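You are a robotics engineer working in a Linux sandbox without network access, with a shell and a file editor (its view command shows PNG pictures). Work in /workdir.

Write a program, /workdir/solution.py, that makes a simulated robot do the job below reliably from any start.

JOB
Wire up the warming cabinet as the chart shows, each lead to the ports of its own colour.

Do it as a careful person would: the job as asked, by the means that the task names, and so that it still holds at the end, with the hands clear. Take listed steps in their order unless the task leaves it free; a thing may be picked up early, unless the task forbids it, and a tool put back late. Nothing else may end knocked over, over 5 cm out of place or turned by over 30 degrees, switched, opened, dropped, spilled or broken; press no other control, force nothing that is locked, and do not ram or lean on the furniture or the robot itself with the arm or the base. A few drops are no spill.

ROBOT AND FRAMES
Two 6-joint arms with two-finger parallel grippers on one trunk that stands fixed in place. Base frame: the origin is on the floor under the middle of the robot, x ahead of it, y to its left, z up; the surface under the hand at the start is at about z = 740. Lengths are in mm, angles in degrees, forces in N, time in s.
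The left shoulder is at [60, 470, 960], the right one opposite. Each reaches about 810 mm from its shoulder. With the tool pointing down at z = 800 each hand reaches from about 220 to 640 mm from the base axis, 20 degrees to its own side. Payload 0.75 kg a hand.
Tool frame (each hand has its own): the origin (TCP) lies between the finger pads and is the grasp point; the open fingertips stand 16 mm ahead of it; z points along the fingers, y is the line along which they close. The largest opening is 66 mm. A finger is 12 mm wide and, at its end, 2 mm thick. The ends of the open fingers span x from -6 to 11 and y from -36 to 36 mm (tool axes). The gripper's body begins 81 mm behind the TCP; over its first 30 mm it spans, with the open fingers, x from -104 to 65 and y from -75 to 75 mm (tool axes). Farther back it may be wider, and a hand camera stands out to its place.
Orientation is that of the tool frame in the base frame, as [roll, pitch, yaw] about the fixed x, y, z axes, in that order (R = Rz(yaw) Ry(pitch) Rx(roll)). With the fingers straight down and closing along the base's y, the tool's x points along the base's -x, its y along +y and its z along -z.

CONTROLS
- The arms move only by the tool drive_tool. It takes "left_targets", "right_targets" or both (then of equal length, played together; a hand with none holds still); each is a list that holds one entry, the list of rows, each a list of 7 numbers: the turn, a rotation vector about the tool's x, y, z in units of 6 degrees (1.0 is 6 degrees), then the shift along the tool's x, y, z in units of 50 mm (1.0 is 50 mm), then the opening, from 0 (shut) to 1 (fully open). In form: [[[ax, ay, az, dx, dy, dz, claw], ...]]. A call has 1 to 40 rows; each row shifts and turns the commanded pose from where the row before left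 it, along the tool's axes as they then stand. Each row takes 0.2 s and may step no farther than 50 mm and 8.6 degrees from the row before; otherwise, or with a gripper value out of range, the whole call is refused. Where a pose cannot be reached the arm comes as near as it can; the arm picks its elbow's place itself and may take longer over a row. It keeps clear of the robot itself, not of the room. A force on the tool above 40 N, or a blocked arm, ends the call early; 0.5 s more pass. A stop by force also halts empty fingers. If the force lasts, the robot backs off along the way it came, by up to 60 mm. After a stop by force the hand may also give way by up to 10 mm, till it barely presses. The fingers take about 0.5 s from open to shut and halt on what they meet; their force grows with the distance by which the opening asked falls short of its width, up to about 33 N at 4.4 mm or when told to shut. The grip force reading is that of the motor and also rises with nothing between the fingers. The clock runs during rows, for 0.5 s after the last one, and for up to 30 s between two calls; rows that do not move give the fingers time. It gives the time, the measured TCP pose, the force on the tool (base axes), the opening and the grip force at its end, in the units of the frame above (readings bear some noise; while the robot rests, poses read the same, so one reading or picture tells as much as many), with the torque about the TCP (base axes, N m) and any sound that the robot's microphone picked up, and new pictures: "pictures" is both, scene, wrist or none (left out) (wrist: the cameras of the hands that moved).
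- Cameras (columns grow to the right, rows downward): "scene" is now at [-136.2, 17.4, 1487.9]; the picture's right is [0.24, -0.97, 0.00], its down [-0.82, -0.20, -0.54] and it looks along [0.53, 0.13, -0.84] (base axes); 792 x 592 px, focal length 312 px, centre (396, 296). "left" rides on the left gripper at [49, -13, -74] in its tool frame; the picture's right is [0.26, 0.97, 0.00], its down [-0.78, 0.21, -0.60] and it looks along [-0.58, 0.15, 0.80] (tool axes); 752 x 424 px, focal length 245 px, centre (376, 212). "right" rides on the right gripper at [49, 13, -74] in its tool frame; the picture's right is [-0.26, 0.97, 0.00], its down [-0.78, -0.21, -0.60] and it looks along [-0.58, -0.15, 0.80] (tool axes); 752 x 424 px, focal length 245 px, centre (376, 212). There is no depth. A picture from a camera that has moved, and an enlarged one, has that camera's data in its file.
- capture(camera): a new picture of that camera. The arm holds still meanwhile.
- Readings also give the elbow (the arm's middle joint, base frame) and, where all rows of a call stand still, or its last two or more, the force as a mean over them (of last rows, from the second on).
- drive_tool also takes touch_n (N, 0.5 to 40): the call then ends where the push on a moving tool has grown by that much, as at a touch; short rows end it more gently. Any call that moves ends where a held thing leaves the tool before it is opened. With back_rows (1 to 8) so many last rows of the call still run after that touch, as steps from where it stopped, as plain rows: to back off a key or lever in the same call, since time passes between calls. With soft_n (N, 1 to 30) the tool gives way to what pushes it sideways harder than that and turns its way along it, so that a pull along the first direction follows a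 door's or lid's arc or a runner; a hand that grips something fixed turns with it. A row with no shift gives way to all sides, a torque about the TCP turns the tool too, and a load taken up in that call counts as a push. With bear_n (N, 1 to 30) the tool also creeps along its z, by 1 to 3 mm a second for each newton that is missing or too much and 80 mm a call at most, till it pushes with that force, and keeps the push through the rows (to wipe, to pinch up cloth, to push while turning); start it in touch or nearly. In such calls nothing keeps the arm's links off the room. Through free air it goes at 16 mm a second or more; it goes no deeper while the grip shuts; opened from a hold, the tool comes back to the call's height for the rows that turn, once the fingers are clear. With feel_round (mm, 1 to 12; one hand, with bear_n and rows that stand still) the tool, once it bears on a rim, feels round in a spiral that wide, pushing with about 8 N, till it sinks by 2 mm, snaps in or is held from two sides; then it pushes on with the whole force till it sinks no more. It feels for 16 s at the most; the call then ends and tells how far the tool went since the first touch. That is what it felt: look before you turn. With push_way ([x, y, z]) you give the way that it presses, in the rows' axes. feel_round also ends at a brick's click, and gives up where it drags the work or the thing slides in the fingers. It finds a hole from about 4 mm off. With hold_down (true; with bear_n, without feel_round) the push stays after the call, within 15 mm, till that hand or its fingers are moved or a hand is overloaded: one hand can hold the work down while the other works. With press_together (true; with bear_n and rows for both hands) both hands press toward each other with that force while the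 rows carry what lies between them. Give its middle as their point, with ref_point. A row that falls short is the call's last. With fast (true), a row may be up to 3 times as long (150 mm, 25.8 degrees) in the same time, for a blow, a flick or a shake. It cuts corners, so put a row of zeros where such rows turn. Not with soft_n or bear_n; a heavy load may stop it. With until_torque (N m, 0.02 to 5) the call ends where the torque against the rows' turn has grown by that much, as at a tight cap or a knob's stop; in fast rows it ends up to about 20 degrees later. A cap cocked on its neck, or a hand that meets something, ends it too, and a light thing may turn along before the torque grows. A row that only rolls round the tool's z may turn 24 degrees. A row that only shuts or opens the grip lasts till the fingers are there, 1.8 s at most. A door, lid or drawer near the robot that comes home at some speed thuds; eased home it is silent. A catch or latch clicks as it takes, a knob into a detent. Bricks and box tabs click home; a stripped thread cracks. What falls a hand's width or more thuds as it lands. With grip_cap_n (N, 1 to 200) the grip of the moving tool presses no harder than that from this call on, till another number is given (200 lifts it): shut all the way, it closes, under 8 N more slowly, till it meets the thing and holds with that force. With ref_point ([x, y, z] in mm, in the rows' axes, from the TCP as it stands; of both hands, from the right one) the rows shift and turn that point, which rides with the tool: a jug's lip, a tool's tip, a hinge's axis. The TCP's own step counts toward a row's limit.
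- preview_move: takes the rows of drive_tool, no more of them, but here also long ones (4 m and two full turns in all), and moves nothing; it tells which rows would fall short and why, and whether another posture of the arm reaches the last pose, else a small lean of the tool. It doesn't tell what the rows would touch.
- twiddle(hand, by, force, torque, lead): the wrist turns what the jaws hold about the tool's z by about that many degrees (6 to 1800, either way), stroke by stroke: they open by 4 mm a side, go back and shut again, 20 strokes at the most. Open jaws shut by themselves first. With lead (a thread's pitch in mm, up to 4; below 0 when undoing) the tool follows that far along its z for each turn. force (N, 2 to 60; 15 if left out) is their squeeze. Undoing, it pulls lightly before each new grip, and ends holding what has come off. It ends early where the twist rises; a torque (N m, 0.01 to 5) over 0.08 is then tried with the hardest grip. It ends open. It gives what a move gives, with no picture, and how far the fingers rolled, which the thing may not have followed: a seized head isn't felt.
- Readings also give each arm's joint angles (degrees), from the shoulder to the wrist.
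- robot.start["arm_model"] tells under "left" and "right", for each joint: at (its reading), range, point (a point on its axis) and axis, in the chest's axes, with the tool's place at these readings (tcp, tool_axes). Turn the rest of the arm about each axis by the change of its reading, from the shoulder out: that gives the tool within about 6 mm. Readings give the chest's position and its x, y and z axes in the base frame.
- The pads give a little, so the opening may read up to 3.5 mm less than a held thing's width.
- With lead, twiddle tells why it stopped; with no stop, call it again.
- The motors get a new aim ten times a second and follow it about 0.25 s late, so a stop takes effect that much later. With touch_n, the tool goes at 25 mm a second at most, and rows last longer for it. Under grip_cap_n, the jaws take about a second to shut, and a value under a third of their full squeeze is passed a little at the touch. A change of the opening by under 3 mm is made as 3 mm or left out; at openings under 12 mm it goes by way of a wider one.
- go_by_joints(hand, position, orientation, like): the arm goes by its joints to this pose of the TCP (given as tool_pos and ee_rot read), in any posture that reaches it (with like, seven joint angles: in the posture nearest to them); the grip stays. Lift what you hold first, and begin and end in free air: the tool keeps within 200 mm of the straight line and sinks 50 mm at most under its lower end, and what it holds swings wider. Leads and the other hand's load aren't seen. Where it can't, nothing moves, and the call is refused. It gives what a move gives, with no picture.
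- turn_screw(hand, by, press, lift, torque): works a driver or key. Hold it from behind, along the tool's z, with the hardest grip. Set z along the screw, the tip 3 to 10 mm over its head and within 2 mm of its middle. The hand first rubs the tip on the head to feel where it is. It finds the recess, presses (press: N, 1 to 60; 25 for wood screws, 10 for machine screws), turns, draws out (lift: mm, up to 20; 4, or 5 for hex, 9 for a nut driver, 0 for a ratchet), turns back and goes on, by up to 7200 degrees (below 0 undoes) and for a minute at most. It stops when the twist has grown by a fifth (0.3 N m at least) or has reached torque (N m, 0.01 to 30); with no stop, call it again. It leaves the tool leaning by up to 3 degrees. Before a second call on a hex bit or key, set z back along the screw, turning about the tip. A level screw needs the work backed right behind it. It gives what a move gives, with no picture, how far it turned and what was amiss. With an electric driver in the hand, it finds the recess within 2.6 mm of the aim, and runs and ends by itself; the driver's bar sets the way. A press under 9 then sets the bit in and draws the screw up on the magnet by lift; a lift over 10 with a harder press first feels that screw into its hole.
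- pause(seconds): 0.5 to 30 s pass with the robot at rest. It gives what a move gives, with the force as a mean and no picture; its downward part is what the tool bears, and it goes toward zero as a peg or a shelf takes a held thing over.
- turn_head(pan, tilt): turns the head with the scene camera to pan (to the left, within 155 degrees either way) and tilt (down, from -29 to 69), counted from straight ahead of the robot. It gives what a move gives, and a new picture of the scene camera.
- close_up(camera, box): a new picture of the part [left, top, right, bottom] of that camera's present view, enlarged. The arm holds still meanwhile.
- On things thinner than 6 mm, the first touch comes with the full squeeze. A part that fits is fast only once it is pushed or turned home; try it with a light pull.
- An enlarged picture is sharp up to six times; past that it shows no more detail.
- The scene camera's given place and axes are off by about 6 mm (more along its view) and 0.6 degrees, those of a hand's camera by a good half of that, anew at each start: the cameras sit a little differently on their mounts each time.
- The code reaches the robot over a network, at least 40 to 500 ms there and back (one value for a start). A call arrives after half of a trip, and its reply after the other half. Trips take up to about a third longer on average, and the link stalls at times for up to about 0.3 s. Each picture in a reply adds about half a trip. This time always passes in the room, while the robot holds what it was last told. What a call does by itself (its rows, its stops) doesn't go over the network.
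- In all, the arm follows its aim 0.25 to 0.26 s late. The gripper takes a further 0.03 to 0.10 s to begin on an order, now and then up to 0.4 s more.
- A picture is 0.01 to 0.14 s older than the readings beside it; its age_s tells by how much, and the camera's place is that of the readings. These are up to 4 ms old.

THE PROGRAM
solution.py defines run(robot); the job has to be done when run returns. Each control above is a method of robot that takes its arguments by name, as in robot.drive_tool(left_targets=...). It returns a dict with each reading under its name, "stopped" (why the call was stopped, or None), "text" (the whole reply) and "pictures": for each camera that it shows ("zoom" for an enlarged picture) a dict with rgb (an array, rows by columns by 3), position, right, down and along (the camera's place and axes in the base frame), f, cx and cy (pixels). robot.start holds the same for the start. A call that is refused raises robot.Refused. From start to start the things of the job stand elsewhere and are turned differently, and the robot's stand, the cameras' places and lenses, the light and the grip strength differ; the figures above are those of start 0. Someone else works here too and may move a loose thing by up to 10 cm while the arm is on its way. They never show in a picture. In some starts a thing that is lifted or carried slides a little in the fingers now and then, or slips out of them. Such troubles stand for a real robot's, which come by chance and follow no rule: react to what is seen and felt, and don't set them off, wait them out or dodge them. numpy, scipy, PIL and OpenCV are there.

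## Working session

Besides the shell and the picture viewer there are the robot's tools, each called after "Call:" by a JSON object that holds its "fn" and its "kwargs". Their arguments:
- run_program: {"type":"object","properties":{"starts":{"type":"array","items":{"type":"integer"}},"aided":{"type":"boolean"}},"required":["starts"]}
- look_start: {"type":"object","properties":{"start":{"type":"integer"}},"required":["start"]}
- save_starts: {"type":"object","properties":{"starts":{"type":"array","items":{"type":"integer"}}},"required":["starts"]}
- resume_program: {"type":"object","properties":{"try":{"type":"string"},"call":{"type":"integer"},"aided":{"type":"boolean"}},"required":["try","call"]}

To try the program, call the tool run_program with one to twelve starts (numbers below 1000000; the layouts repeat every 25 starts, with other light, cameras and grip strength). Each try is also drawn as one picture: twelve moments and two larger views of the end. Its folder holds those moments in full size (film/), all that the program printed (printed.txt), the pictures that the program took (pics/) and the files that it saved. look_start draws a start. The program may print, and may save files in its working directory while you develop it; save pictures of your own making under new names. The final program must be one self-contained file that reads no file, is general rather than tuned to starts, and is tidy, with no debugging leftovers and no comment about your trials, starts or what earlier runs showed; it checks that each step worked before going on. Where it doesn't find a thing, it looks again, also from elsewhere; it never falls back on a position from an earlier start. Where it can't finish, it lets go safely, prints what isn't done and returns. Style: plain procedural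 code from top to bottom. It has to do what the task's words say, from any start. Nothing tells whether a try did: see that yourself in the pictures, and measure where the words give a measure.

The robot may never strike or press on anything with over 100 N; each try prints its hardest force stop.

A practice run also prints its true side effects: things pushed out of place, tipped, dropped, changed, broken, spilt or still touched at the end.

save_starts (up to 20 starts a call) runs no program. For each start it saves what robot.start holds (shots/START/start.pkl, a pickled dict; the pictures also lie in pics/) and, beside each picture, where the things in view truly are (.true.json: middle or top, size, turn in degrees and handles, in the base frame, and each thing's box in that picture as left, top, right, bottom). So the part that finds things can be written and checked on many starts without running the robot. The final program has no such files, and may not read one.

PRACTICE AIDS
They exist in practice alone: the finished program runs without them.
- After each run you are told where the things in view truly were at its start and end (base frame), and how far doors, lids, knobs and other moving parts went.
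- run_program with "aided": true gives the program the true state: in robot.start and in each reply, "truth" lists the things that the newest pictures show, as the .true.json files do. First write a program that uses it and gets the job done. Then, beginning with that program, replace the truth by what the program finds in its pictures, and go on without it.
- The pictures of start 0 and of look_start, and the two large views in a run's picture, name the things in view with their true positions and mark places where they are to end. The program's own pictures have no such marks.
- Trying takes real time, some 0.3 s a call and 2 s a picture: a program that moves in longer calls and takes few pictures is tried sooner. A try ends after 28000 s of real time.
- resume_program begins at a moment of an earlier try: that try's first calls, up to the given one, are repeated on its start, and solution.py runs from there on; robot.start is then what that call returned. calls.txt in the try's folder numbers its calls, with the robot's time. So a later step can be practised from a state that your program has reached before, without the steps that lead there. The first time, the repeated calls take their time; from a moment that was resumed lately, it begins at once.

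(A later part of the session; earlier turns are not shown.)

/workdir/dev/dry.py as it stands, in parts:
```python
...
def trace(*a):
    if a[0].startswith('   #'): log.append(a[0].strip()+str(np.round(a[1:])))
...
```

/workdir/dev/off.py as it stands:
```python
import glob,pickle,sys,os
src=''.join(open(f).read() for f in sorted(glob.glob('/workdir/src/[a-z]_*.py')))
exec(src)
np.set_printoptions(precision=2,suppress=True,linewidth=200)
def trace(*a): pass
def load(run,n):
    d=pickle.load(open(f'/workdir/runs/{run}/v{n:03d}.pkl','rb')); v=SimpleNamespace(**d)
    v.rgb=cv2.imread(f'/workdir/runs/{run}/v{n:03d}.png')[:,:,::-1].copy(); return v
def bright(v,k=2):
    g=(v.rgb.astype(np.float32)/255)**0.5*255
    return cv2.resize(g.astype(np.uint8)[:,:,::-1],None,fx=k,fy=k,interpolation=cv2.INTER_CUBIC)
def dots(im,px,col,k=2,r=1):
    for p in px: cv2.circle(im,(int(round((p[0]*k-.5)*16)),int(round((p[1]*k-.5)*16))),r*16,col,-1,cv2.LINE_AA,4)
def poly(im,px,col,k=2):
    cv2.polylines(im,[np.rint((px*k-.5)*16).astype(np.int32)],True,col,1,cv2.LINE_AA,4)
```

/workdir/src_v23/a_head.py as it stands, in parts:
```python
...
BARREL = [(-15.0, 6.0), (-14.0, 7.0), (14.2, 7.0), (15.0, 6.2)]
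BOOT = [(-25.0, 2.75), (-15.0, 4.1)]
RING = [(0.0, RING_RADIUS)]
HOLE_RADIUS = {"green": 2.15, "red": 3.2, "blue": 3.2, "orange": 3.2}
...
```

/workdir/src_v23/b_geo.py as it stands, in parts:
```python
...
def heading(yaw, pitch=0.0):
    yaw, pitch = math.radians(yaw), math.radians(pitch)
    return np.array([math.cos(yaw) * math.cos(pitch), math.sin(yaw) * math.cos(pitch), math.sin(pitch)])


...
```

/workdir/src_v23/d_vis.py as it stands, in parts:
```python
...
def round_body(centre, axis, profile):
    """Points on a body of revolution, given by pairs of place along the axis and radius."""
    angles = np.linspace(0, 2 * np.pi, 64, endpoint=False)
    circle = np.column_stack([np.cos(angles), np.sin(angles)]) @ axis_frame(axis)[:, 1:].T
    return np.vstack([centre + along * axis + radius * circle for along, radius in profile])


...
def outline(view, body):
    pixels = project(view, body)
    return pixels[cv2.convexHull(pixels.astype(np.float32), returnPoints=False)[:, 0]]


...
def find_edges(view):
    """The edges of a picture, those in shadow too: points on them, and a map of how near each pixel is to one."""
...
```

View /tmp/a.png

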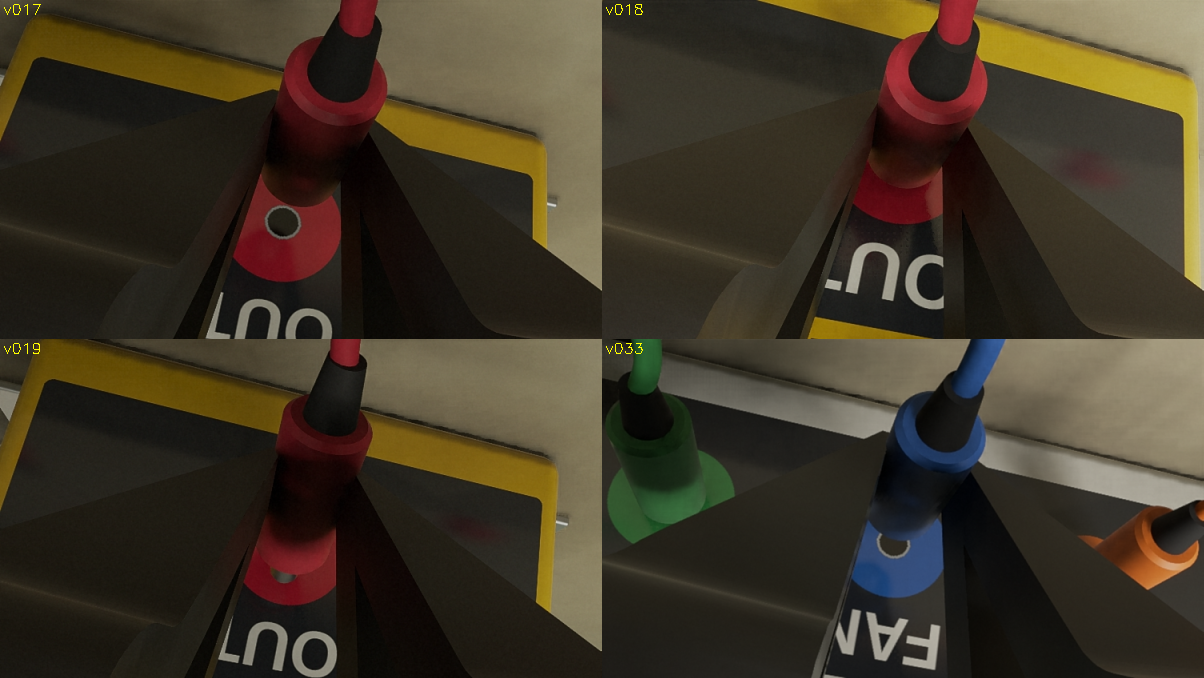

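```bash
cd /workdir && python - <<'EOF'
import pickle,numpy as np
np.set_printoptions(precision=2,suppress=True,linewidth=220)
for run,a,b in (('023_start21',282,325),('023_start14',76,112)):
    for d in pickle.load(open(f'runs/{run}/drives.pkl','rb')):
        if a<=d['n']<=b: print(d['n'],'dq',d['q']-d['q0'],'aim-q',d['aim']-d['q'],'F',d['F'],'T',d['T'])
    print()
EOF
```

```text
282 dq [-1.14  1.99 -3.56  0.47  1.3  -1.91] aim-q [-0.11 -0.69 -0.26 -0.15 -0.08 -0.06] F [-10.7  15.9   2.9] T [-0.33 -0.04 -0.1 ]
283 dq [ 0.   -0.32  0.4  -0.07 -0.56 -0.01] aim-q [-0.11 -2.97  0.01 -0.08 -0.13 -0.05] F [ 11.2 -17.7  -6.2] T [0.27 0.06 0.1 ]
285 dq [-0.3   0.66 -1.15 -0.19  0.68 -0.4 ] aim-q [-0.23 -0.44 -0.72  0.    0.04  0.04] F [-10.3  15.4   2.8] T [-0.32 -0.05 -0.09]
286 dq [-0.4   0.45 -1.25  0.55  0.49 -0.38] aim-q [-0.21 -0.41 -0.51 -0.23 -0.22 -0.2 ] F [-9.6 13.7  2.5] T [-0.2  -0.19 -0.12]
287 dq [-0.27  0.45 -0.85  0.11  0.15 -0.37] aim-q [-0.26 -0.42 -0.51 -0.14 -0.49 -0.45] F [-10.5  14.6   3.7] T [0.16 0.11 0.11]
288 dq [-0.19  0.19 -0.39  0.16 -0.   -0.34] aim-q [-0.28 -0.3  -0.75 -0.13 -0.3  -0.53] F [-10.9  14.    3.2] T [0.25 0.1  0.07]
289 dq [-0.15  0.31 -0.58  0.16  0.12 -0.24] aim-q [-0.39 -0.36 -0.71 -0.18 -0.29 -0.62] F [-17.2  19.1   4. ] T [-0.2  -0.2  -0.07]
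290 dq [-0.11  0.3  -0.66  0.31  0.48 -0.33] aim-q [-0.55 -0.43 -0.58 -0.39 -0.63 -0.6 ] F [-19.5  20.8   6.2] T [-0.17 -0.22 -0.03]
291 dq [-0.04  0.03 -0.06  0.15  0.02 -0.41] aim-q [-0.85 -0.36 -0.86 -0.53 -0.59 -0.38] F [-18.7  17.2   7. ] T [ 0.01 -0.19  0.05]
292 dq [-0.13  0.28 -0.67  0.34  0.46 -0.29] aim-q [-1.15 -0.68 -0.32 -0.98 -1.08 -0.1 ] F [-23.9  21.4   6.3] T [-0.19 -0.18 -0.08]
293 dq [-0.07  0.01 -0.05  0.19 -0.04 -0.2 ] aim-q [-1.41 -0.57 -0.64 -1.16 -0.96 -0.1 ] F [-24.4  21.6   6.8] T [-0.05 -0.09  0.01]
294 dq [-0.02 -0.02  0.04  0.03 -0.08  0.06] aim-q [-1.81 -0.57 -0.86 -1.27 -0.9  -0.21] F [-21.   11.1   7. ] T [0.53 0.08 0.17]
295 dq [-0.07  0.05 -0.12  0.19  0.01  0.06] aim-q [-2.16 -0.67 -0.87 -1.57 -0.95 -0.29] F [-22.4  12.5   6.5] T [-0.01  0.2   0.15]
296 dq [-0.08  0.03 -0.07  0.2  -0.04 -0.21] aim-q [0. 0. 0. 0. 0. 0.] F [-3.9  4.7  3. ] T [-0.18 -0.19 -0.09]
297 dq [-0.02 -0.02 -0.06  0.15  0.09  0.04] aim-q [-0.01 -1.64 -0.21 -0.37 -0.25 -0.04] F [  8.7 -12.7  -5.3] T [0.32 0.29 0.27]
298 dq [ 2.56 -4.71  7.11 -3.06 -2.59  4.69] aim-q [ 0.26 -1.86  0.62 -0.47 -0.3   0.56] F [ 12.  -16.9  -5.5] T [0.25 0.19 0.17]
299 dq [-0.56  0.57 -1.19 -0.11  0.15 -0.67] aim-q [-0.22  0.95 -0.54  0.28  0.33 -0.5 ] F [-10.1  15.1   2.4] T [-0.34  0.01 -0.1 ]
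300 dq [-0.06  0.4  -0.02  0.04  0.13 -0.1 ] aim-q [-0.17  0.94 -0.52  0.41  0.32 -0.52] F [-10.7  14.6   2.3] T [-0.2  -0.14 -0.1 ]
301 dq [ 0.02  0.3  -0.13  0.23  0.34 -0.5 ] aim-q [ 0.15  1.02  0.16  0.33  0.06 -0.1 ] F [ 1.7 -3.8  4.2] T [0.28 0.1  0.18]
302 dq [ 0.07  0.41 -0.04  0.4  -0.31  0.39] aim-q [ 0.08  0.87  0.26 -0.01 -0.16  0.14] F [ 3.1 -4.7  3.5] T [0.23 0.2  0.15]
304 dq [ 0.96 -0.04  2.05 -8.   -2.31  6.19] aim-q [ 0.08  0.83  0.54 -0.26 -0.33  0.43] F [ 2.  -2.9  4.4] T [0.26 0.13 0.23]
305 dq [-0.5   0.26 -0.53  0.43  0.15 -0.58] aim-q [-0.1   1.03 -0.48  0.04  0.08 -0.16] F [-7.8 10.9  3.6] T [0.25 0.03 0.17]
306 dq [-0.3   0.8  -1.32  0.57  0.31 -1.03] aim-q [-0.09  0.7   0.07 -0.3  -0.11  0.29] F [-10.7  15.1   3. ] T [-0.19 -0.17 -0.21]
307 dq [ 1.06 -2.83  3.62 -2.   -1.08  3.01] aim-q [ 0.26 -1.55 -0.03  0.4   0.1  -0.03] F [ 10.7 -16.6  -6. ] T [0.27 0.12 0.19]
308 dq [-0.42  1.53 -1.01  0.9   0.1  -1.14] aim-q [-0.04  1.13 -0.7   0.12  0.5  -0.1 ] F [-9.3 14.9  2.9] T [-0.24 -0.17 -0.19]
309 dq [-0.32  0.38 -0.74  0.24  0.12 -0.59] aim-q [-0.06  1.29 -0.94  0.21  0.67 -0.21] F [-9.9 16.   3.1] T [-0.24 -0.15 -0.19]
310 dq [-0.28  0.86 -1.45  0.46  0.82 -0.56] aim-q [-0.07  0.94 -0.43  0.07  0.13 -0.31] F [-10.9  15.5   2.7] T [-0.21 -0.13 -0.13]
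311 dq [-0.12  0.2  -0.27  0.07 -0.06 -0.27] aim-q [-0.17  1.02 -0.73  0.19  0.3  -0.48] F [-11.3  16.3   2.9] T [-0.24 -0.12 -0.17]
312 dq [-0.13  0.09 -0.19  0.31  0.11 -0.45] aim-q [-0.37  1.05 -0.89 -0.07  0.23 -0.27] F [-11.9  16.9   2.4] T [-0.17 -0.11 -0.13]
313 dq [-0.18  0.02 -0.17  0.4  -0.   -0.31] aim-q [-0.57  1.06 -0.95 -0.5   0.25 -0.08] F [-13.5  13.8   4.2] T [-0.06  0.17  0.03]
314 dq [-0.02  0.1  -0.19  0.04  0.12  0.  ] aim-q [-0.91  1.04 -1.05 -0.53  0.16 -0.25] F [-18.3  16.5   5.3] T [-0.04  0.08  0.08]
315 dq [-0.1   0.27 -0.55  0.27  0.26 -0.13] aim-q [-1.21  0.76 -0.68 -0.86 -0.11 -0.19] F [-21.8  19.    5.7] T [-0.18 -0.13 -0.18]
316 dq [-0.07  0.04 -0.12  0.2   0.01 -0.14] aim-q [-1.48  0.83 -0.9  -1.02 -0.08 -0.26] F [-24.5  20.3   6.6] T [-0.15 -0.12 -0.09]
317 dq [-0.03  0.02 -0.1   0.17  0.08 -0.18] aim-q [-1.85  0.8  -0.98 -1.26 -0.16 -0.16] F [-19.4  10.9   4.3] T [0.13 0.08 0.09]
318 dq [-0.03  0.   -0.01  0.05 -0.1   0.11] aim-q [-2.25  0.75 -1.1  -1.41 -0.08 -0.28] F [-20.1  10.6   4.5] T [0.1  0.32 0.2 ]
319 dq [-0.11  0.02 -0.12  0.21  0.01 -0.19] aim-q [-2.56  0.69 -1.12 -1.71 -0.11 -0.13] F [-31.6  19.9   5.8] T [-0.07 -0.02 -0.07]
320 dq [-0.29  0.5  -0.97  0.26  0.29 -0.53] aim-q [-2.66  0.23 -0.4  -2.   -0.38  0.28] F [-28.7  15.5   2.3] T [-0.06  0.06 -0.08]
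321 dq [ 0.02 -0.02  0.04 -0.01  0.    0.2 ] aim-q [ 0.02 -0.78 -0.22  0.01  0.05 -0.2 ] F [-4.2  5.4 -2.6] T [-0.22 -0.19 -0.18]
322 dq [-0.01  0.01 -0.02  0.01  0.01 -0.02] aim-q [ 0.03 -0.79 -0.2   0.01  0.05 -0.18] F [-2.3  1.6  1.6] T [0.19 0.   0.04]
323 dq [ 2.95 -9.64  6.58 -0.08  2.97  1.6 ] aim-q [ 0.12 -1.57  0.11  0.64  0.55 -0.25] F [ 11.2 -16.   -4.6] T [-0.22 -0.16 -0.19]
324 dq [ 4.27 -7.81  5.81 -0.37  3.37  3.09] aim-q [ 0.25 -1.6   0.43  0.08  0.31  0.12] F [  8.9 -15.   -4.1] T [-0.29 -0.03 -0.2 ]

76 dq [-0.61  0.1  -0.58  0.69  0.05 -1.24] aim-q [-0.11  0.04 -1.08  0.35  0.14 -0.34] F [-8.7  7.5  4.4] T [ 0.29 -0.06  0.15]
77 dq [-0.3   0.52 -0.85  0.68  0.07 -1.09] aim-q [-0.21 -0.17 -0.88  0.22  0.21 -0.19] F [-9.   7.5  4.9] T [ 0.26 -0.09  0.08]
78 dq [-0.28  0.09 -0.26  0.03  0.01 -0.24] aim-q [-0.21 -0.06 -1.03  0.53  0.25 -0.59] F [-9.5  7.5  5.4] T [ 0.14 -0.09  0.14]
79 dq [-0.19  0.1  -0.39  0.96 -0.07 -0.9 ] aim-q [-0.3   0.03 -1.03 -0.11  0.36 -0.28] F [-12.8  10.1   6.4] T [-0.03 -0.01 -0.04]
80 dq [-0.17  0.12 -0.19  0.07  0.1  -0.15] aim-q [-0.4  -0.01 -1.17 -0.01  0.27 -0.5 ] F [-14.3   8.3   9.6] T [ 0.3  -0.04  0.29]
81 dq [-0.08  0.01 -0.02  0.01  0.04 -0.08] aim-q [-0.58  0.06 -1.46  0.14  0.25 -0.75] F [-19.    8.9   9. ] T [ 0.34 -0.09  0.18]
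82 dq [-0.13  0.08 -0.34  0.92 -0.1  -0.8 ] aim-q [-0.7  -0.06 -1.34 -0.77  0.33 -0.06] F [-21.3  11.7   9.6] T [ 0.27 -0.08  0.1 ]
83 dq [-0.06  0.08 -0.1   0.07  0.06  0.13] aim-q [-0.9  -0.09 -1.52 -0.73  0.28 -0.46] F [-24.1  11.6  12.2] T [0.21 0.09 0.23]
84 dq [-0.06  0.06 -0.16  0.6  -0.05 -0.72] aim-q [-1.08 -0.17 -1.6  -1.31  0.33  0.13] F [-26.1  11.6   8.8] T [ 0.11 -0.01  0.02]
85 dq [-0.01  0.02 -0.02  0.02  0.    0.14] aim-q [-1.31 -0.25 -1.78 -1.36  0.31 -0.06] F [-29.1  14.3   8.6] T [-0.02  0.11 -0.07]
86 dq [-0.13  0.05 -0.07  0.21  0.11 -0.4 ] aim-q [-1.43 -0.38 -1.91 -1.62  0.19  0.31] F [-32.2  13.5   9.4] T [ 0.11  0.11 -0.02]
87 dq [-0.05  0.08 -0.1   0.09 -0.09  0.21] aim-q [-1.62 -0.48 -2.04 -1.69  0.27 -0.03] F [-32.6  12.1   8.3] T [0.33 0.19 0.14]
88 dq [-0.14  0.16 -0.29  0.2  -0.05 -0.43] aim-q [-1.73 -0.66 -1.99 -1.87  0.32  0.27] F [-34.   13.9   6.9] T [0.26 0.18 0.01]
89 dq [-0.25  0.19 -0.27 -0.32  0.07  0.22] aim-q [-1.74 -0.76 -2.05 -1.35  0.26 -0.35] F [-31.7  10.7   7.7] T [0.24 0.25 0.22]
90 dq [-0.34  0.21 -0.43  0.1   0.1  -0.37] aim-q [-1.68 -0.75 -2.05 -1.07  0.19 -0.64] F [-28.9   8.5   5. ] T [0.29 0.24 0.3 ]
91 dq [ 0.17  0.12 -0.31  0.54 -0.37 -0.76] aim-q [0. 0. 0. 0. 0. 0.] F [-1.1  0.1  3.4] T [-0.32  0.19 -0.15]
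92 dq [-0.02 -0.06  0.06 -0.03  0.06 -0.08] aim-q [ 0.01 -0.95 -0.39 -0.19 -0.15  0.17] F [-3.5  1.6 -4.2] T [-0.21  0.19 -0.18]
93 dq [ 0.5  -0.83  1.34 -3.76  0.19  3.57] aim-q [0. 0. 0. 0. 0. 0.] F [ 0.7  4.1 -4.8] T [-0.32  0.06 -0.15]
94 dq [ 0.82 -0.97  1.36 -1.79 -0.25  2.49] aim-q [0. 0. 0. 0. 0. 0.] F [-16.1  11.1   8.1] T [-0.14  0.07 -0.16]
96 dq [  2.45  -0.06   3.23 -17.79  -2.65  19.56] aim-q [ 1.53 -2.2   1.76  0.32 -0.46  0.58] F [ 21.9 -11.  -16.7] T [-0.28 -0.03 -0.09]
97 dq [-0.14  0.14 -0.05 -0.13  0.33 -0.43] aim-q [ 1.46 -0.17  1.51  1.43  0.04 -0.36] F [12.1 -1.8  2. ] T [-0.17 -0.09 -0.23]
98 dq [-0.08  0.03 -0.11  0.62  0.1  -1.2 ] aim-q [ 1.39  0.02  1.38  1.35 -0.06  0.1 ] F [ 8.4 -1.   3.2] T [ 0.14 -0.28 -0.08]
99 dq [ 1.06 -0.95  1.49 -1.48 -0.84  3.5 ] aim-q [ 2.14 -1.85  1.92  2.32 -0.34 -0.28] F [ 31.5 -13.6 -14.1] T [-0.28 -0.1  -0.14]
100 dq [ 0.29  0.06  0.06  2.45  0.48 -2.48] aim-q [1.5  0.42 1.4  0.46 0.03 0.67] F [ 5.  -1.1  3.7] T [ 0.27 -0.25  0.16]
101 dq [-0.48  0.85 -0.72 -0.16  0.65  0.51] aim-q [ 0.09 -0.01 -0.66 -0.45 -0.44  0.16] F [-23.3  12.1   9.8] T [0.19 0.11 0.3 ]
102 dq [-0.02  0.39 -0.55  1.44 -0.18 -0.99] aim-q [-0.26 -0.17 -0.56 -0.49 -0.6  -0.09] F [-25.1  15.4   9.9] T [-0.12  0.36 -0.13]
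103 dq [ 1.92 -0.84  2.05 -2.59 -0.83  1.72] aim-q [ 0.82 -2.23  1.4   0.11 -0.5   0.75] F [ 8.1 -7.5 -8.7] T [-0.25  0.24 -0.14]
104 dq [-1.1   0.22 -1.42  1.64  0.42 -0.93] aim-q [-0.16 -0.15  0.02 -0.34 -0.23  0.54] F [-14.9   7.8   6. ] T [ 0.22 -0.03  0.24]
105 dq [-0.76  0.15  0.26 -0.7   0.38 -1.06] aim-q [ 0.07 -0.05  1.24 -0.15 -0.61  0.97] F [-3.3 -0.2  5.7] T [-0.3   0.23 -0.22]
106 dq [-0.07  0.67 -0.92  1.81 -0.11  0.25] aim-q [-0.24 -0.47 -0.22 -1.22 -0.53  0.72] F [-22.1  13.    6.6] T [-0.12  0.25 -0.18]
107 dq [ 1.73 -1.02  1.99 -2.3  -0.68  1.76] aim-q [ 0.88 -2.32  1.48 -0.19 -0.52  0.88] F [ 5.7 -6.3 -9.2] T [-0.21  0.16 -0.24]
108 dq [-1.21  0.01 -1.11  1.23  0.29 -1.29] aim-q [ 0.15 -0.11  0.11 -0.95 -0.16  1.26] F [-14.7   9.1   4.4] T [ 0.24 -0.13  0.16]
109 dq [-0.29  0.31 -0.29  0.5   0.44  0.09] aim-q [ 0.01 -0.12 -0.04 -1.38 -0.4   1.17] F [-17.4   9.    6.6] T [ 0.23 -0.06  0.29]
110 dq [-0.07  0.56 -0.28 -0.27 -0.09 -0.56] aim-q [-0.35 -0.42 -0.22 -1.17 -0.51  0.49] F [-20.8  11.4   5.6] T [-0.24  0.3   0.06]
111 dq [ 1.46 -1.12  2.15 -2.95 -0.52  3.02] aim-q [ 0.92 -2.17  1.05  0.79 -0.65 -0.24] F [ 7.7 -7.9 -8.4] T [-0.23  0.23 -0.13]
112 dq [ 1.05 -0.65  1.07  0.12 -0.55  0.76] aim-q [ 1.03 -2.14  1.19  0.64 -0.64  0.43] F [ 7.6 -7.8 -8.4] T [-0.18  0.14 -0.24]
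```

```bash
cd /workdir && python - <<'EOF'
import glob,re,numpy as np
def nums(l): return [float(x) for x in re.findall(r'-?\d+\.?\d*',l)]
rows={}
for run in sorted(glob.glob('runs/02[0-3]*')):
    L=open(run+'/trace.txt').read().split('\n'); cur=[];col=None
    for i,l in enumerate(L):
        if l.startswith('PLAN'): col=l.split()[1][0]+l.split()[2]
        if l.startswith('push'):
            cur.append(nums(l))
            if not L[i+1].startswith('push') and not (L[i+1].startswith('   #') and L[i+2].startswith('push')):
                snap='snap' in L[i-1]; pin=14 if col[0]=='g' else 9.5
                F=max(np.linalg.norm(c[4:7]) for c in cur)
                rows.setdefault((int(run.split('start')[1]),run[5:8]),[]).append('%s:%.0f/%.0f/%+.1f%s'%(col,cur[-1][0],F,(cur[-2][1] if len(cur)>1 else 0)-pin,'' if snap else 'X')); cur=[]
for k in sorted(rows): print(k,' '.join(sorted(rows[k])))
EOF
grep -n "^PLAN red 0" runs/023_start14/trace.txt | cut -c1-150
```

```text
(1, '020') b3:18/29/-4.5 b6:11/23/-1.4 g4:15/25/-2.8 o2:11/24/-2.6 o5:15/31/-3.7 r0:20/35/-3.2 r1:8/25/-1.8
(3, '020') b3:13/29/-4.2 b6:4/24/-3.4 g4:6/28/-1.8 o2:11/30/-4.6 o5:13/34/-1.2 r0:9/30/-2.4 r1:15/29/-3.6
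(5, '020') b3:17/28/-2.2 b6:6/24/-1.9 g4:19/32/-3.9 o2:16/26/-4.2 o5:15/33/-1.3 r0:11/27/-2.6 r1:13/25/-2.4
(7, '020') b3:12/31/-1.1 b6:12/24/-3.0 g4:16/34/-1.1 o2:12/27/-1.5 o5:13/29/-1.7 r0:6/22/-2.1 r1:12/34/-2.8
(8, '020') b3:18/32/-1.7 b6:12/25/-2.0 g4:18/33/-1.0 o2:11/29/-2.8 o5:5/21/-1.4 r0:7/26/-3.5 r1:15/27/-3.0
(9, '020') b3:13/32/-2.3 b6:9/28/-2.8 g4:15/28/-2.3 o2:12/29/-3.0 o5:13/28/-1.4 r0:9/22/-4.3 r1:11/27/-1.8
(10, '020') b3:20/32/-3.8 b6:15/29/-2.2 g4:14/25/-4.0 o2:15/31/-3.7 o5:8/27/-2.1 r0:7/23/-2.2 r1:12/28/-1.2 r1:7/28/-10.8X
(11, '020') b3:17/32/-2.3 b6:9/28/-2.2 g4:11/23/-1.5 o2:16/32/-3.9 o5:11/28/-2.2 r0:8/28/-2.1 r1:9/21/-2.3
(12, '021') b3:17/34/-4.0 b6:13/29/-1.8 g4:14/30/-3.7 o2:10/29/-3.0 o5:5/22/-2.8 r0:12/27/-3.0 r1:15/35/-4.0
(12, '022') b3:17/36/-2.5 b6:14/30/-2.6 g4:16/29/-3.2 g4:6/19/-13.9X g4:6/20/-14.2X g4:6/20/-14.2X g4:6/22/-14.2X g4:7/23/-14.0X g4:7/24/-14.5X g4:7/24/-14.6X o2:6/31/-4.5 o5:7/22/-2.8 r0:7/26/-3.3 r1:14/33/-4.3 r1:2/36/-13.8X
(12, '023') b3:18/37/-3.0 b6:16/35/-2.0 g4:15/30/-2.3 o2:7/29/-3.6 o5:8/22/-3.5 r0:9/29/-2.6 r1:15/32/-3.5
(13, '021') b3:17/34/-3.2 b6:9/26/-3.2 g4:14/28/-1.8 o2:12/33/-2.5 o5:10/27/-1.5 r0:15/30/-1.4 r1:20/33/-3.3
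(14, '021') b3:11/27/-2.1 b6:7/22/-2.6 g4:16/26/-2.0 o2:6/31/-1.5 r0:13/32/-1.9 r1:8/25/-4.0
(14, '022') b3:11/28/-2.1 b6:10/22/-3.8 g4:16/35/-2.0 o2:11/30/-1.8 o5:10/28/-1.8 r0:11/29/-2.1 r1:7/28/-3.4
(14, '023') b3:13/27/-1.7 b6:10/28/-1.2 g4:14/27/-4.7 o2:8/31/-1.8 o5:7/25/-3.0 r0:15/31/-3.1 r0:17/37/+4.2X r1:8/27/-1.3
(15, '021') b3:15/38/-1.3 b6:16/37/-1.8 g4:12/33/-2.2 o2:13/32/-2.0 o5:15/33/-1.1 r0:13/31/-4.0 r1:10/29/-0.9
(16, '021') b3:13/26/-2.5 b6:14/28/-2.5 g4:14/26/-3.8 o2:13/31/-4.9 o5:11/23/-2.5 r0:9/32/-2.6 r1:9/30/-2.6
(16, '022') b3:6/27/-5.2 b6:9/22/-1.5 g4:15/29/-2.3 o2:13/29/-4.0 o5:10/23/-2.6 r0:11/33/-2.9 r1:14/34/-1.8
(17, '021') b3:15/31/-3.2 b6:15/32/+1.1 g4:11/25/-1.3 o2:16/28/-2.6 o5:14/32/-1.9 o5:6/20/-9.2X r0:18/31/-2.2 r1:10/28/-1.2
(17, '022') b3:14/29/-3.3 g4:12/25/-2.1 o2:15/29/-1.3 o5:7/21/-3.0 r1:12/29/-1.4
(17, '023') b3:15/29/-3.4 b6:15/33/-1.3 g4:12/23/-1.9 o2:16/28/-3.2 o5:8/21/-3.5 r0:16/32/-1.6 r1:13/26/-1.5
(18, '021') b3:9/29/-2.4 b6:7/20/-2.9 g4:14/28/-2.2 o2:13/31/-1.2 o5:9/22/-2.3 r0:5/23/-2.8 r1:9/23/-2.0
(19, '021') b3:12/25/-3.1 b6:16/38/-4.7X b6:4/21/-4.5 g4:15/35/-3.5 o2:16/33/-1.7 o5:9/26/-2.6 r0:7/23/-3.2 r1:17/33/-3.5
(19, '022') b3:10/29/-0.9 b6:1/22/-9.4 b6:6/36/-11.9X b6:7/32/-13.3X g4:15/32/-3.7 o2:13/32/-1.1 o5:10/26/-3.7 r0:9/22/-2.0 r1:18/31/-1.7
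(20, '021') b3:13/35/-4.0 g4:16/34/-1.2 o2:14/29/-2.5 o5:8/26/-1.6 r1:11/28/-2.0
(20, '022') b3:15/33/-2.0 b6:6/23/-2.2 g4:20/37/-2.6 o2:14/28/-2.3 o5:7/24/-0.4 r0:12/31/-2.9 r1:6/26/-2.7
(21, '021') b3:23/35/-3.8 b6:9/29/-2.6 g4:14/31/-1.7 o2:13/24/-2.2 o5:8/29/-1.4 r1:17/28/-2.4
(21, '022') b3:19/37/-4.4 b6:8/26/-2.5 g4:10/33/-3.5 o2:7/27/-2.7 o5:7/25/-3.3 r0:8/21/-1.5 r1:14/27/-2.4
(21, '023') b3:13/33/-4.9X b3:17/38/-4.7 b6:7/26/-3.4 g4:14/29/-1.6 o2:10/28/-2.1 o5:9/25/-2.6 r0:6/24/-2.3 r1:11/30/-1.9
(22, '021') b3:12/28/-6.5 b6:14/33/-2.0 g4:12/35/-0.7 o2:14/26/-4.2 o5:12/30/-3.0 r0:11/30/-2.4 r1:9/23/-1.4
(23, '021') b3:11/24/-1.8 b6:11/28/-2.6 g4:9/21/-2.2 o2:13/33/-1.7 o5:6/22/-4.0 r0:13/25/-3.4 r1:16/34/-2.2
(23, '023') b3:9/25/-2.9 b6:6/34/-11.1X b6:6/34/-11.7X b6:8/30/-3.6 g4:8/24/-1.6 o2:16/33/-2.0 o5:11/25/-1.7 r0:14/26/-2.6 r1:20/34/-3.2
(24, '022') b3:12/31/-4.5 b6:13/30/-3.6 g4:16/37/-3.9 o2:14/30/-4.5 o5:6/21/-2.1 r1:18/38/-4.0 r1:18/39/-3.8
(24, '023') b3:21/33/-4.2 b6:19/39/-2.9 g4:21/33/-4.2 o2:13/24/-4.5 o5:6/21/-2.1 o5:6/30/-10.3X r0:19/38/-3.1 r1:15/36/-1.6
55:PLAN red 0 left 30 0 0 3.00 1.19 [  38.8     1.58  130.45  143.03  -27.48 -123.49] port 185 [398.09 268.17 747.  ] [436.31 218.6  778.44] call 55
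267:PLAN red 0 left 40 0 0 3.00 3.17 [ 55.58   7.23 128.16 -64.38  33.41 101.  ] port 185 [394.23 206.74 747.  ] [436.31 218.6  778.44] call 297
```

```bash
cd /workdir && sed -n 266,325p runs/023_start23/trace.txt | grep -v -E "^(carry|view)" | cut -c1-200; echo; awk '/^PLAN green 4 right 40/{f=1} f{print} /^RESULT/{if(f)exit}' runs/022_start12/trace.txt | grep -v -E "^(carry)" | cut -c1-160 | head -75
```

```text
PLAN blue 6 right 45 0 0 3.00 4.58 [ 24.74  -8.6  151.64  59.97 -13.33 -44.52] port 185 [ 383.68 -374.72  747.  ] [ 447.68 -402.98  782.19] call 300
lying [ 405.   -362.63  748.33] [9.88 0.19] 224.71 expected [ 406.54 -363.31  749.3 ]
settle [-0.83 -0.3  -0.49]
settle [-0.36 -0.21  0.49]
settle [-0.96 -0.73 -0.75]
grasp 12.60 [-5.2 -1.   7.9]
held [ 6.98  0.03 10.4 ] [ -0.06 -45.  ] 153.87
settle [ 0.74 -0.55  0.44]
held [ 6.92  0.06 10.47] [ -0.24 -44.95] 150.17
port [ 454.44 -403.91  780.39] [ 6.76 -0.94 -1.8 ] 94.64
line -9.00 [-9.2   0.66 -0.18]
line -5.00 [-5.92  0.4  -0.52]
line -1.50 [-3.43  1.02 -1.1 ]
line -9.00 [-8.35 -0.11 -0.53]
line -5.00 [-5.87  0.93 -0.91]
line -1.50 [-3.86  0.82 -1.07]
line -9.00 [-6.95 -0.95  1.5 ]
line -5.00 [-5.49  0.91  0.1 ]
line -1.50 [-3.02  0.76 -0.17]
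push 0.00 [-1.98  0.89 -0.69] [-22.1  -1.1  14. ] 12.60
push 1.46 [-1.76  1.18 -1.36] [-24.9  -1.2  13.2] 12.60
push 3.75 [-1.57  1.22 -1.8 ] [-28.3  -1.7  17.5] 12.60
push 6.06 [-1.59  1.23 -2.15] [-30.9  -1.6  13.7] 12.60
settle [-1.62  0.21 -1.09]
held [ 7.21  0.07 10.21] [  0.19 -38.8 ] 157.96
port [ 458.52 -404.71  780.14] [ 4.08 -0.8  -0.25] 61.45
line -9.00 [-8.65 -0.96 -0.77]
line -5.00 [-6.11 -0.77 -0.38]
line -1.50 [-3.2   0.9  -0.57]
push 0.00 [-2.94  0.96 -1.46] [-23.3  -3.1  13.6] 12.60
push 2.24 [-2.66  1.03 -2.16] [-25.9  -2.2  12.3] 12.60
push 4.45 [-2.18  1.27 -2.1 ] [-24.3  -2.2  13.9] 12.60
push 6.48 [-2.03  1.16 -2.49] [-31.6  -3.   12.1] 12.60
settle [-0.73  1.33 -0.26]
held [ 7.56  0.06 10.06] [  0.13 -31.45] 164.35
port [ 447.48 -402.98  781.33] [-6.97  0.93  0.94] 93.59
line -9.00 [-8.92 -0.69 -0.37]
line -5.00 [-4.41 -0.03  1.13]
line -1.50 [-1.18 -0.55 -0.02]
push 0.00 [ 1.02  0.2  -0.22] [-10.6  -3.    6.1] 12.60
push 0.29 [ 2.32  0.16 -0.33] [-13.   -2.2   7.7] 12.60
push 1.49 [ 3.22  0.19 -0.65] [-17.   -1.3   7.8] 12.60
push 3.10 [ 4.4   0.16 -0.53] [-22.2  -1.8  10.5] 12.60
push 5.92 [ 5.91  0.   -0.7 ] [-27.7  -3.2  11.8] 12.60
   #358 drive_tool 476.60 ['heard: snap'] 
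push 8.40 [ 9.45 -0.04 -0.51] [-26.   -4.7   9.8] 12.60
RESULT blue 6 True

PLAN green 4 right 40 0 0 3.13 [ 61.6   32.82  85.81 -47.3   50.95  91.82] way_to_port call 278
view 30 call 282
lying [418.33 -58.22 747.04] [-1.11  0.48] 234.34 expected [418.85 -56.66 747.71]
settle [-1.06 -0.25  1.28]
settle [-0.4  -1.43  0.82]
grasp 12.30 [ -6.5 -11.4   4.7]
view 31 call 289
held [ 6.5  -0.53 11.06] [  2.54 -42.3 ] 105.07
settle [ 1.94 -0.29  0.58]
view 32 call 295
held [ 7.02 -0.46 10.49] [  2.81 -43.01] 107.05
port [493.25 -83.87 780.48] [ 0.93 -0.34 -0.64] 103.93
line -9.00 [-8.97 -0.27 -0.16]
line -5.00 [-4.47 -0.67 -0.28]
line -1.50 [-1.59 -1.09 -0.5 ]
line -9.00 [-9.18  0.85  0.88]
line -5.00 [-4.94  0.42 -0.02]
line -1.50 [-1.29  0.23 -0.06]
push 0.00 [-0.75  0.68 -0.7 ] [-10.6 -10.5   5.7] 12.30
push 1.96 [-0.7   1.28 -1.14] [-13.6 -11.9   5.8] 12.30
push 4.41 [-0.5   1.64 -1.14] [-14.1  -9.7   5. ] 12.30
push 6.71 [-0.47  1.68 -1.28] [-19.3 -13.2   7.3] 12.30
settle [-1.96  0.2  -1.2 ]
view 33 call 310
held [ 6.81 -0.67 11.11] [  3.32 -43.25] 102.01
port [496.33 -84.4  779.95] [ 3.08 -0.53 -0.53] 57.25
line -9.00 [-8.2  -0.86 -0.07]
line -5.00 [-4.71 -0.15  0.66]
line -1.50 [-2.16 -0.29 -0.42]
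push 0.00 [-0.08  0.54 -0.75] [-8.5 -9.2  5.9] 12.30
push 0.42 [-0.23  1.4  -1.49] [-12.1 -10.7   4.9] 12.30
push 3.07 [-0.18  2.26 -2.03] [-12.5 -10.4   6.3] 12.30
push 5.51 [-0.14  2.35 -2.37] [-16.5  -8.8   6.4] 12.30
settle [ 1.1   0.01 -0.91]
view 34 call 321
held [ 6.76 -0.67 11.13] [  3.33 -43.11] 103.75
port [488.76 -83.18 781.16] [-4.49  0.69  0.68] 70.46
line -9.00 [-9.47  0.57 -0.68]
line -5.00 [-5.1   0.55 -0.59]
line -1.50 [-1.65  1.27  0.87]
line -9.00 [-9.88 -1.27  0.36]
line -5.00 [-5.13 -0.26 -0.68]
line -1.50 [-1.66 -0.25 -0.51]
push 0.00 [-0.14  0.34 -0.66] [ -9.  -10.8   5. ] 12.30
push 0.98 [-0.14  1.68 -1.38] [-13.2 -11.3   6.3] 12.30
push 3.49 [-0.16  2.09 -1.64] [-14.4 -10.3   4.2] 12.30
push 6.00 [-0.1   2.09 -1.62] [-16.2  -9.1   6.3] 12.30
settle [-1.28 -1.15 -0.56]
view 35 call 336
held [ 6.84 -0.65 11.11] [  3.24 -43.28] 107.84
port [496.94 -89.14 778.22] [ 3.69 -5.27 -2.26] 43.47
line -9.00 [-8.59  0.43 -0.44]
line -5.00 [-5.23 -0.11  0.22]
line -1.50 [-1.57  1.31  0.28]
line -9.00 [-9.49  0.23 -0.03]
line -5.00 [-5.66 -0.05  0.87]
line -1.50 [-1.49 -0.41 -0.18]
push 0.00 [-0.15  0.12 -0.77] [ -9.5 -11.8   5.4] 12.30
push 1.16 [ 0.09  0.93 -1.11] [-12.2 -10.7   5.3] 12.30
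push 3.41 [ 0.09  1.26 -1.41] [-13.7  -8.6   6.5] 12.30
push 5.92 [ 0.13  1.31 -1.34] [-16.3  -8.7   6.2] 12.30
settle [0.03 0.   0.28]
view 36 call 351
held [ 6.84 -0.6  11.01] [  3.06 -43.08] 111.35
port [496.91 -84.57 780.07] [ 3.66 -0.71 -0.4 ] 75.73
line -9.00 [-9.6   0.49 -0.34]
line -5.00 [-4.83  0.19 -0.67]
line -1.50 [-1.48  0.53 -0.96]
push 0.00 [-0.3  -0.54 -0.96] [ -9.2 -10.    4.1] 12.30
push 1.32 [-0.2  -0.19 -1.16] [-12.3  -9.3   5.4] 12.30
push 3.72 [-0.17  0.56 -1.21] [-15.9 -13.5   5.5] 12.30
push 6.19 [-0.08  0.49 -1.31] [-13.6  -2.1   5. ] 12.30
settle [ 0.38 -0.01 -0.  ]
view 37 call 362
held [ 6.8  -0.58 11.07] [  2.83 -43.01] 102.79
```

```bash
cd /workdir && sed -n 266,325p runs/023_start23/trace.txt | grep "^view"; cat > /tmp/v.py <<'EOF'
exec(open('/workdir/dev/off.py').read())
out=[]
for run,n,col,c,yp,port in [('022_start12',32,'green',[7.02,-0.46,10.49],[2.81,-43.01],[493.25,-83.87,780.48]),('023_start23',32,'blue',[6.92,.06,10.47],[-.24,-44.95],[454.44,-403.91,780.39])]:
    v=load(run,n); im=bright(v); e=find_edges(v); dots(im,e[0],(0,255,255),r=0)
    ce=v.tool+v.tool_axes@c; ax=-v.tool_axes@heading(*yp)
    for part in (BARREL,BOOT): poly(im,outline(v,round_body(ce,ax,part)),(0,0,255))
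    for part in (RING,[(0,HOLE_RADIUS[col])]): poly(im,outline(v,round_body(np.array(port),heading(0),part)),(255,0,255))
    out.append(im)
cv2.imwrite('/tmp/a.png',np.vstack(out))
EOF
python /tmp/v.py
```

```text
view 33 call 304
view 34 call 312
view 35 call 319
view 36 call 338
view 37 call 349
```

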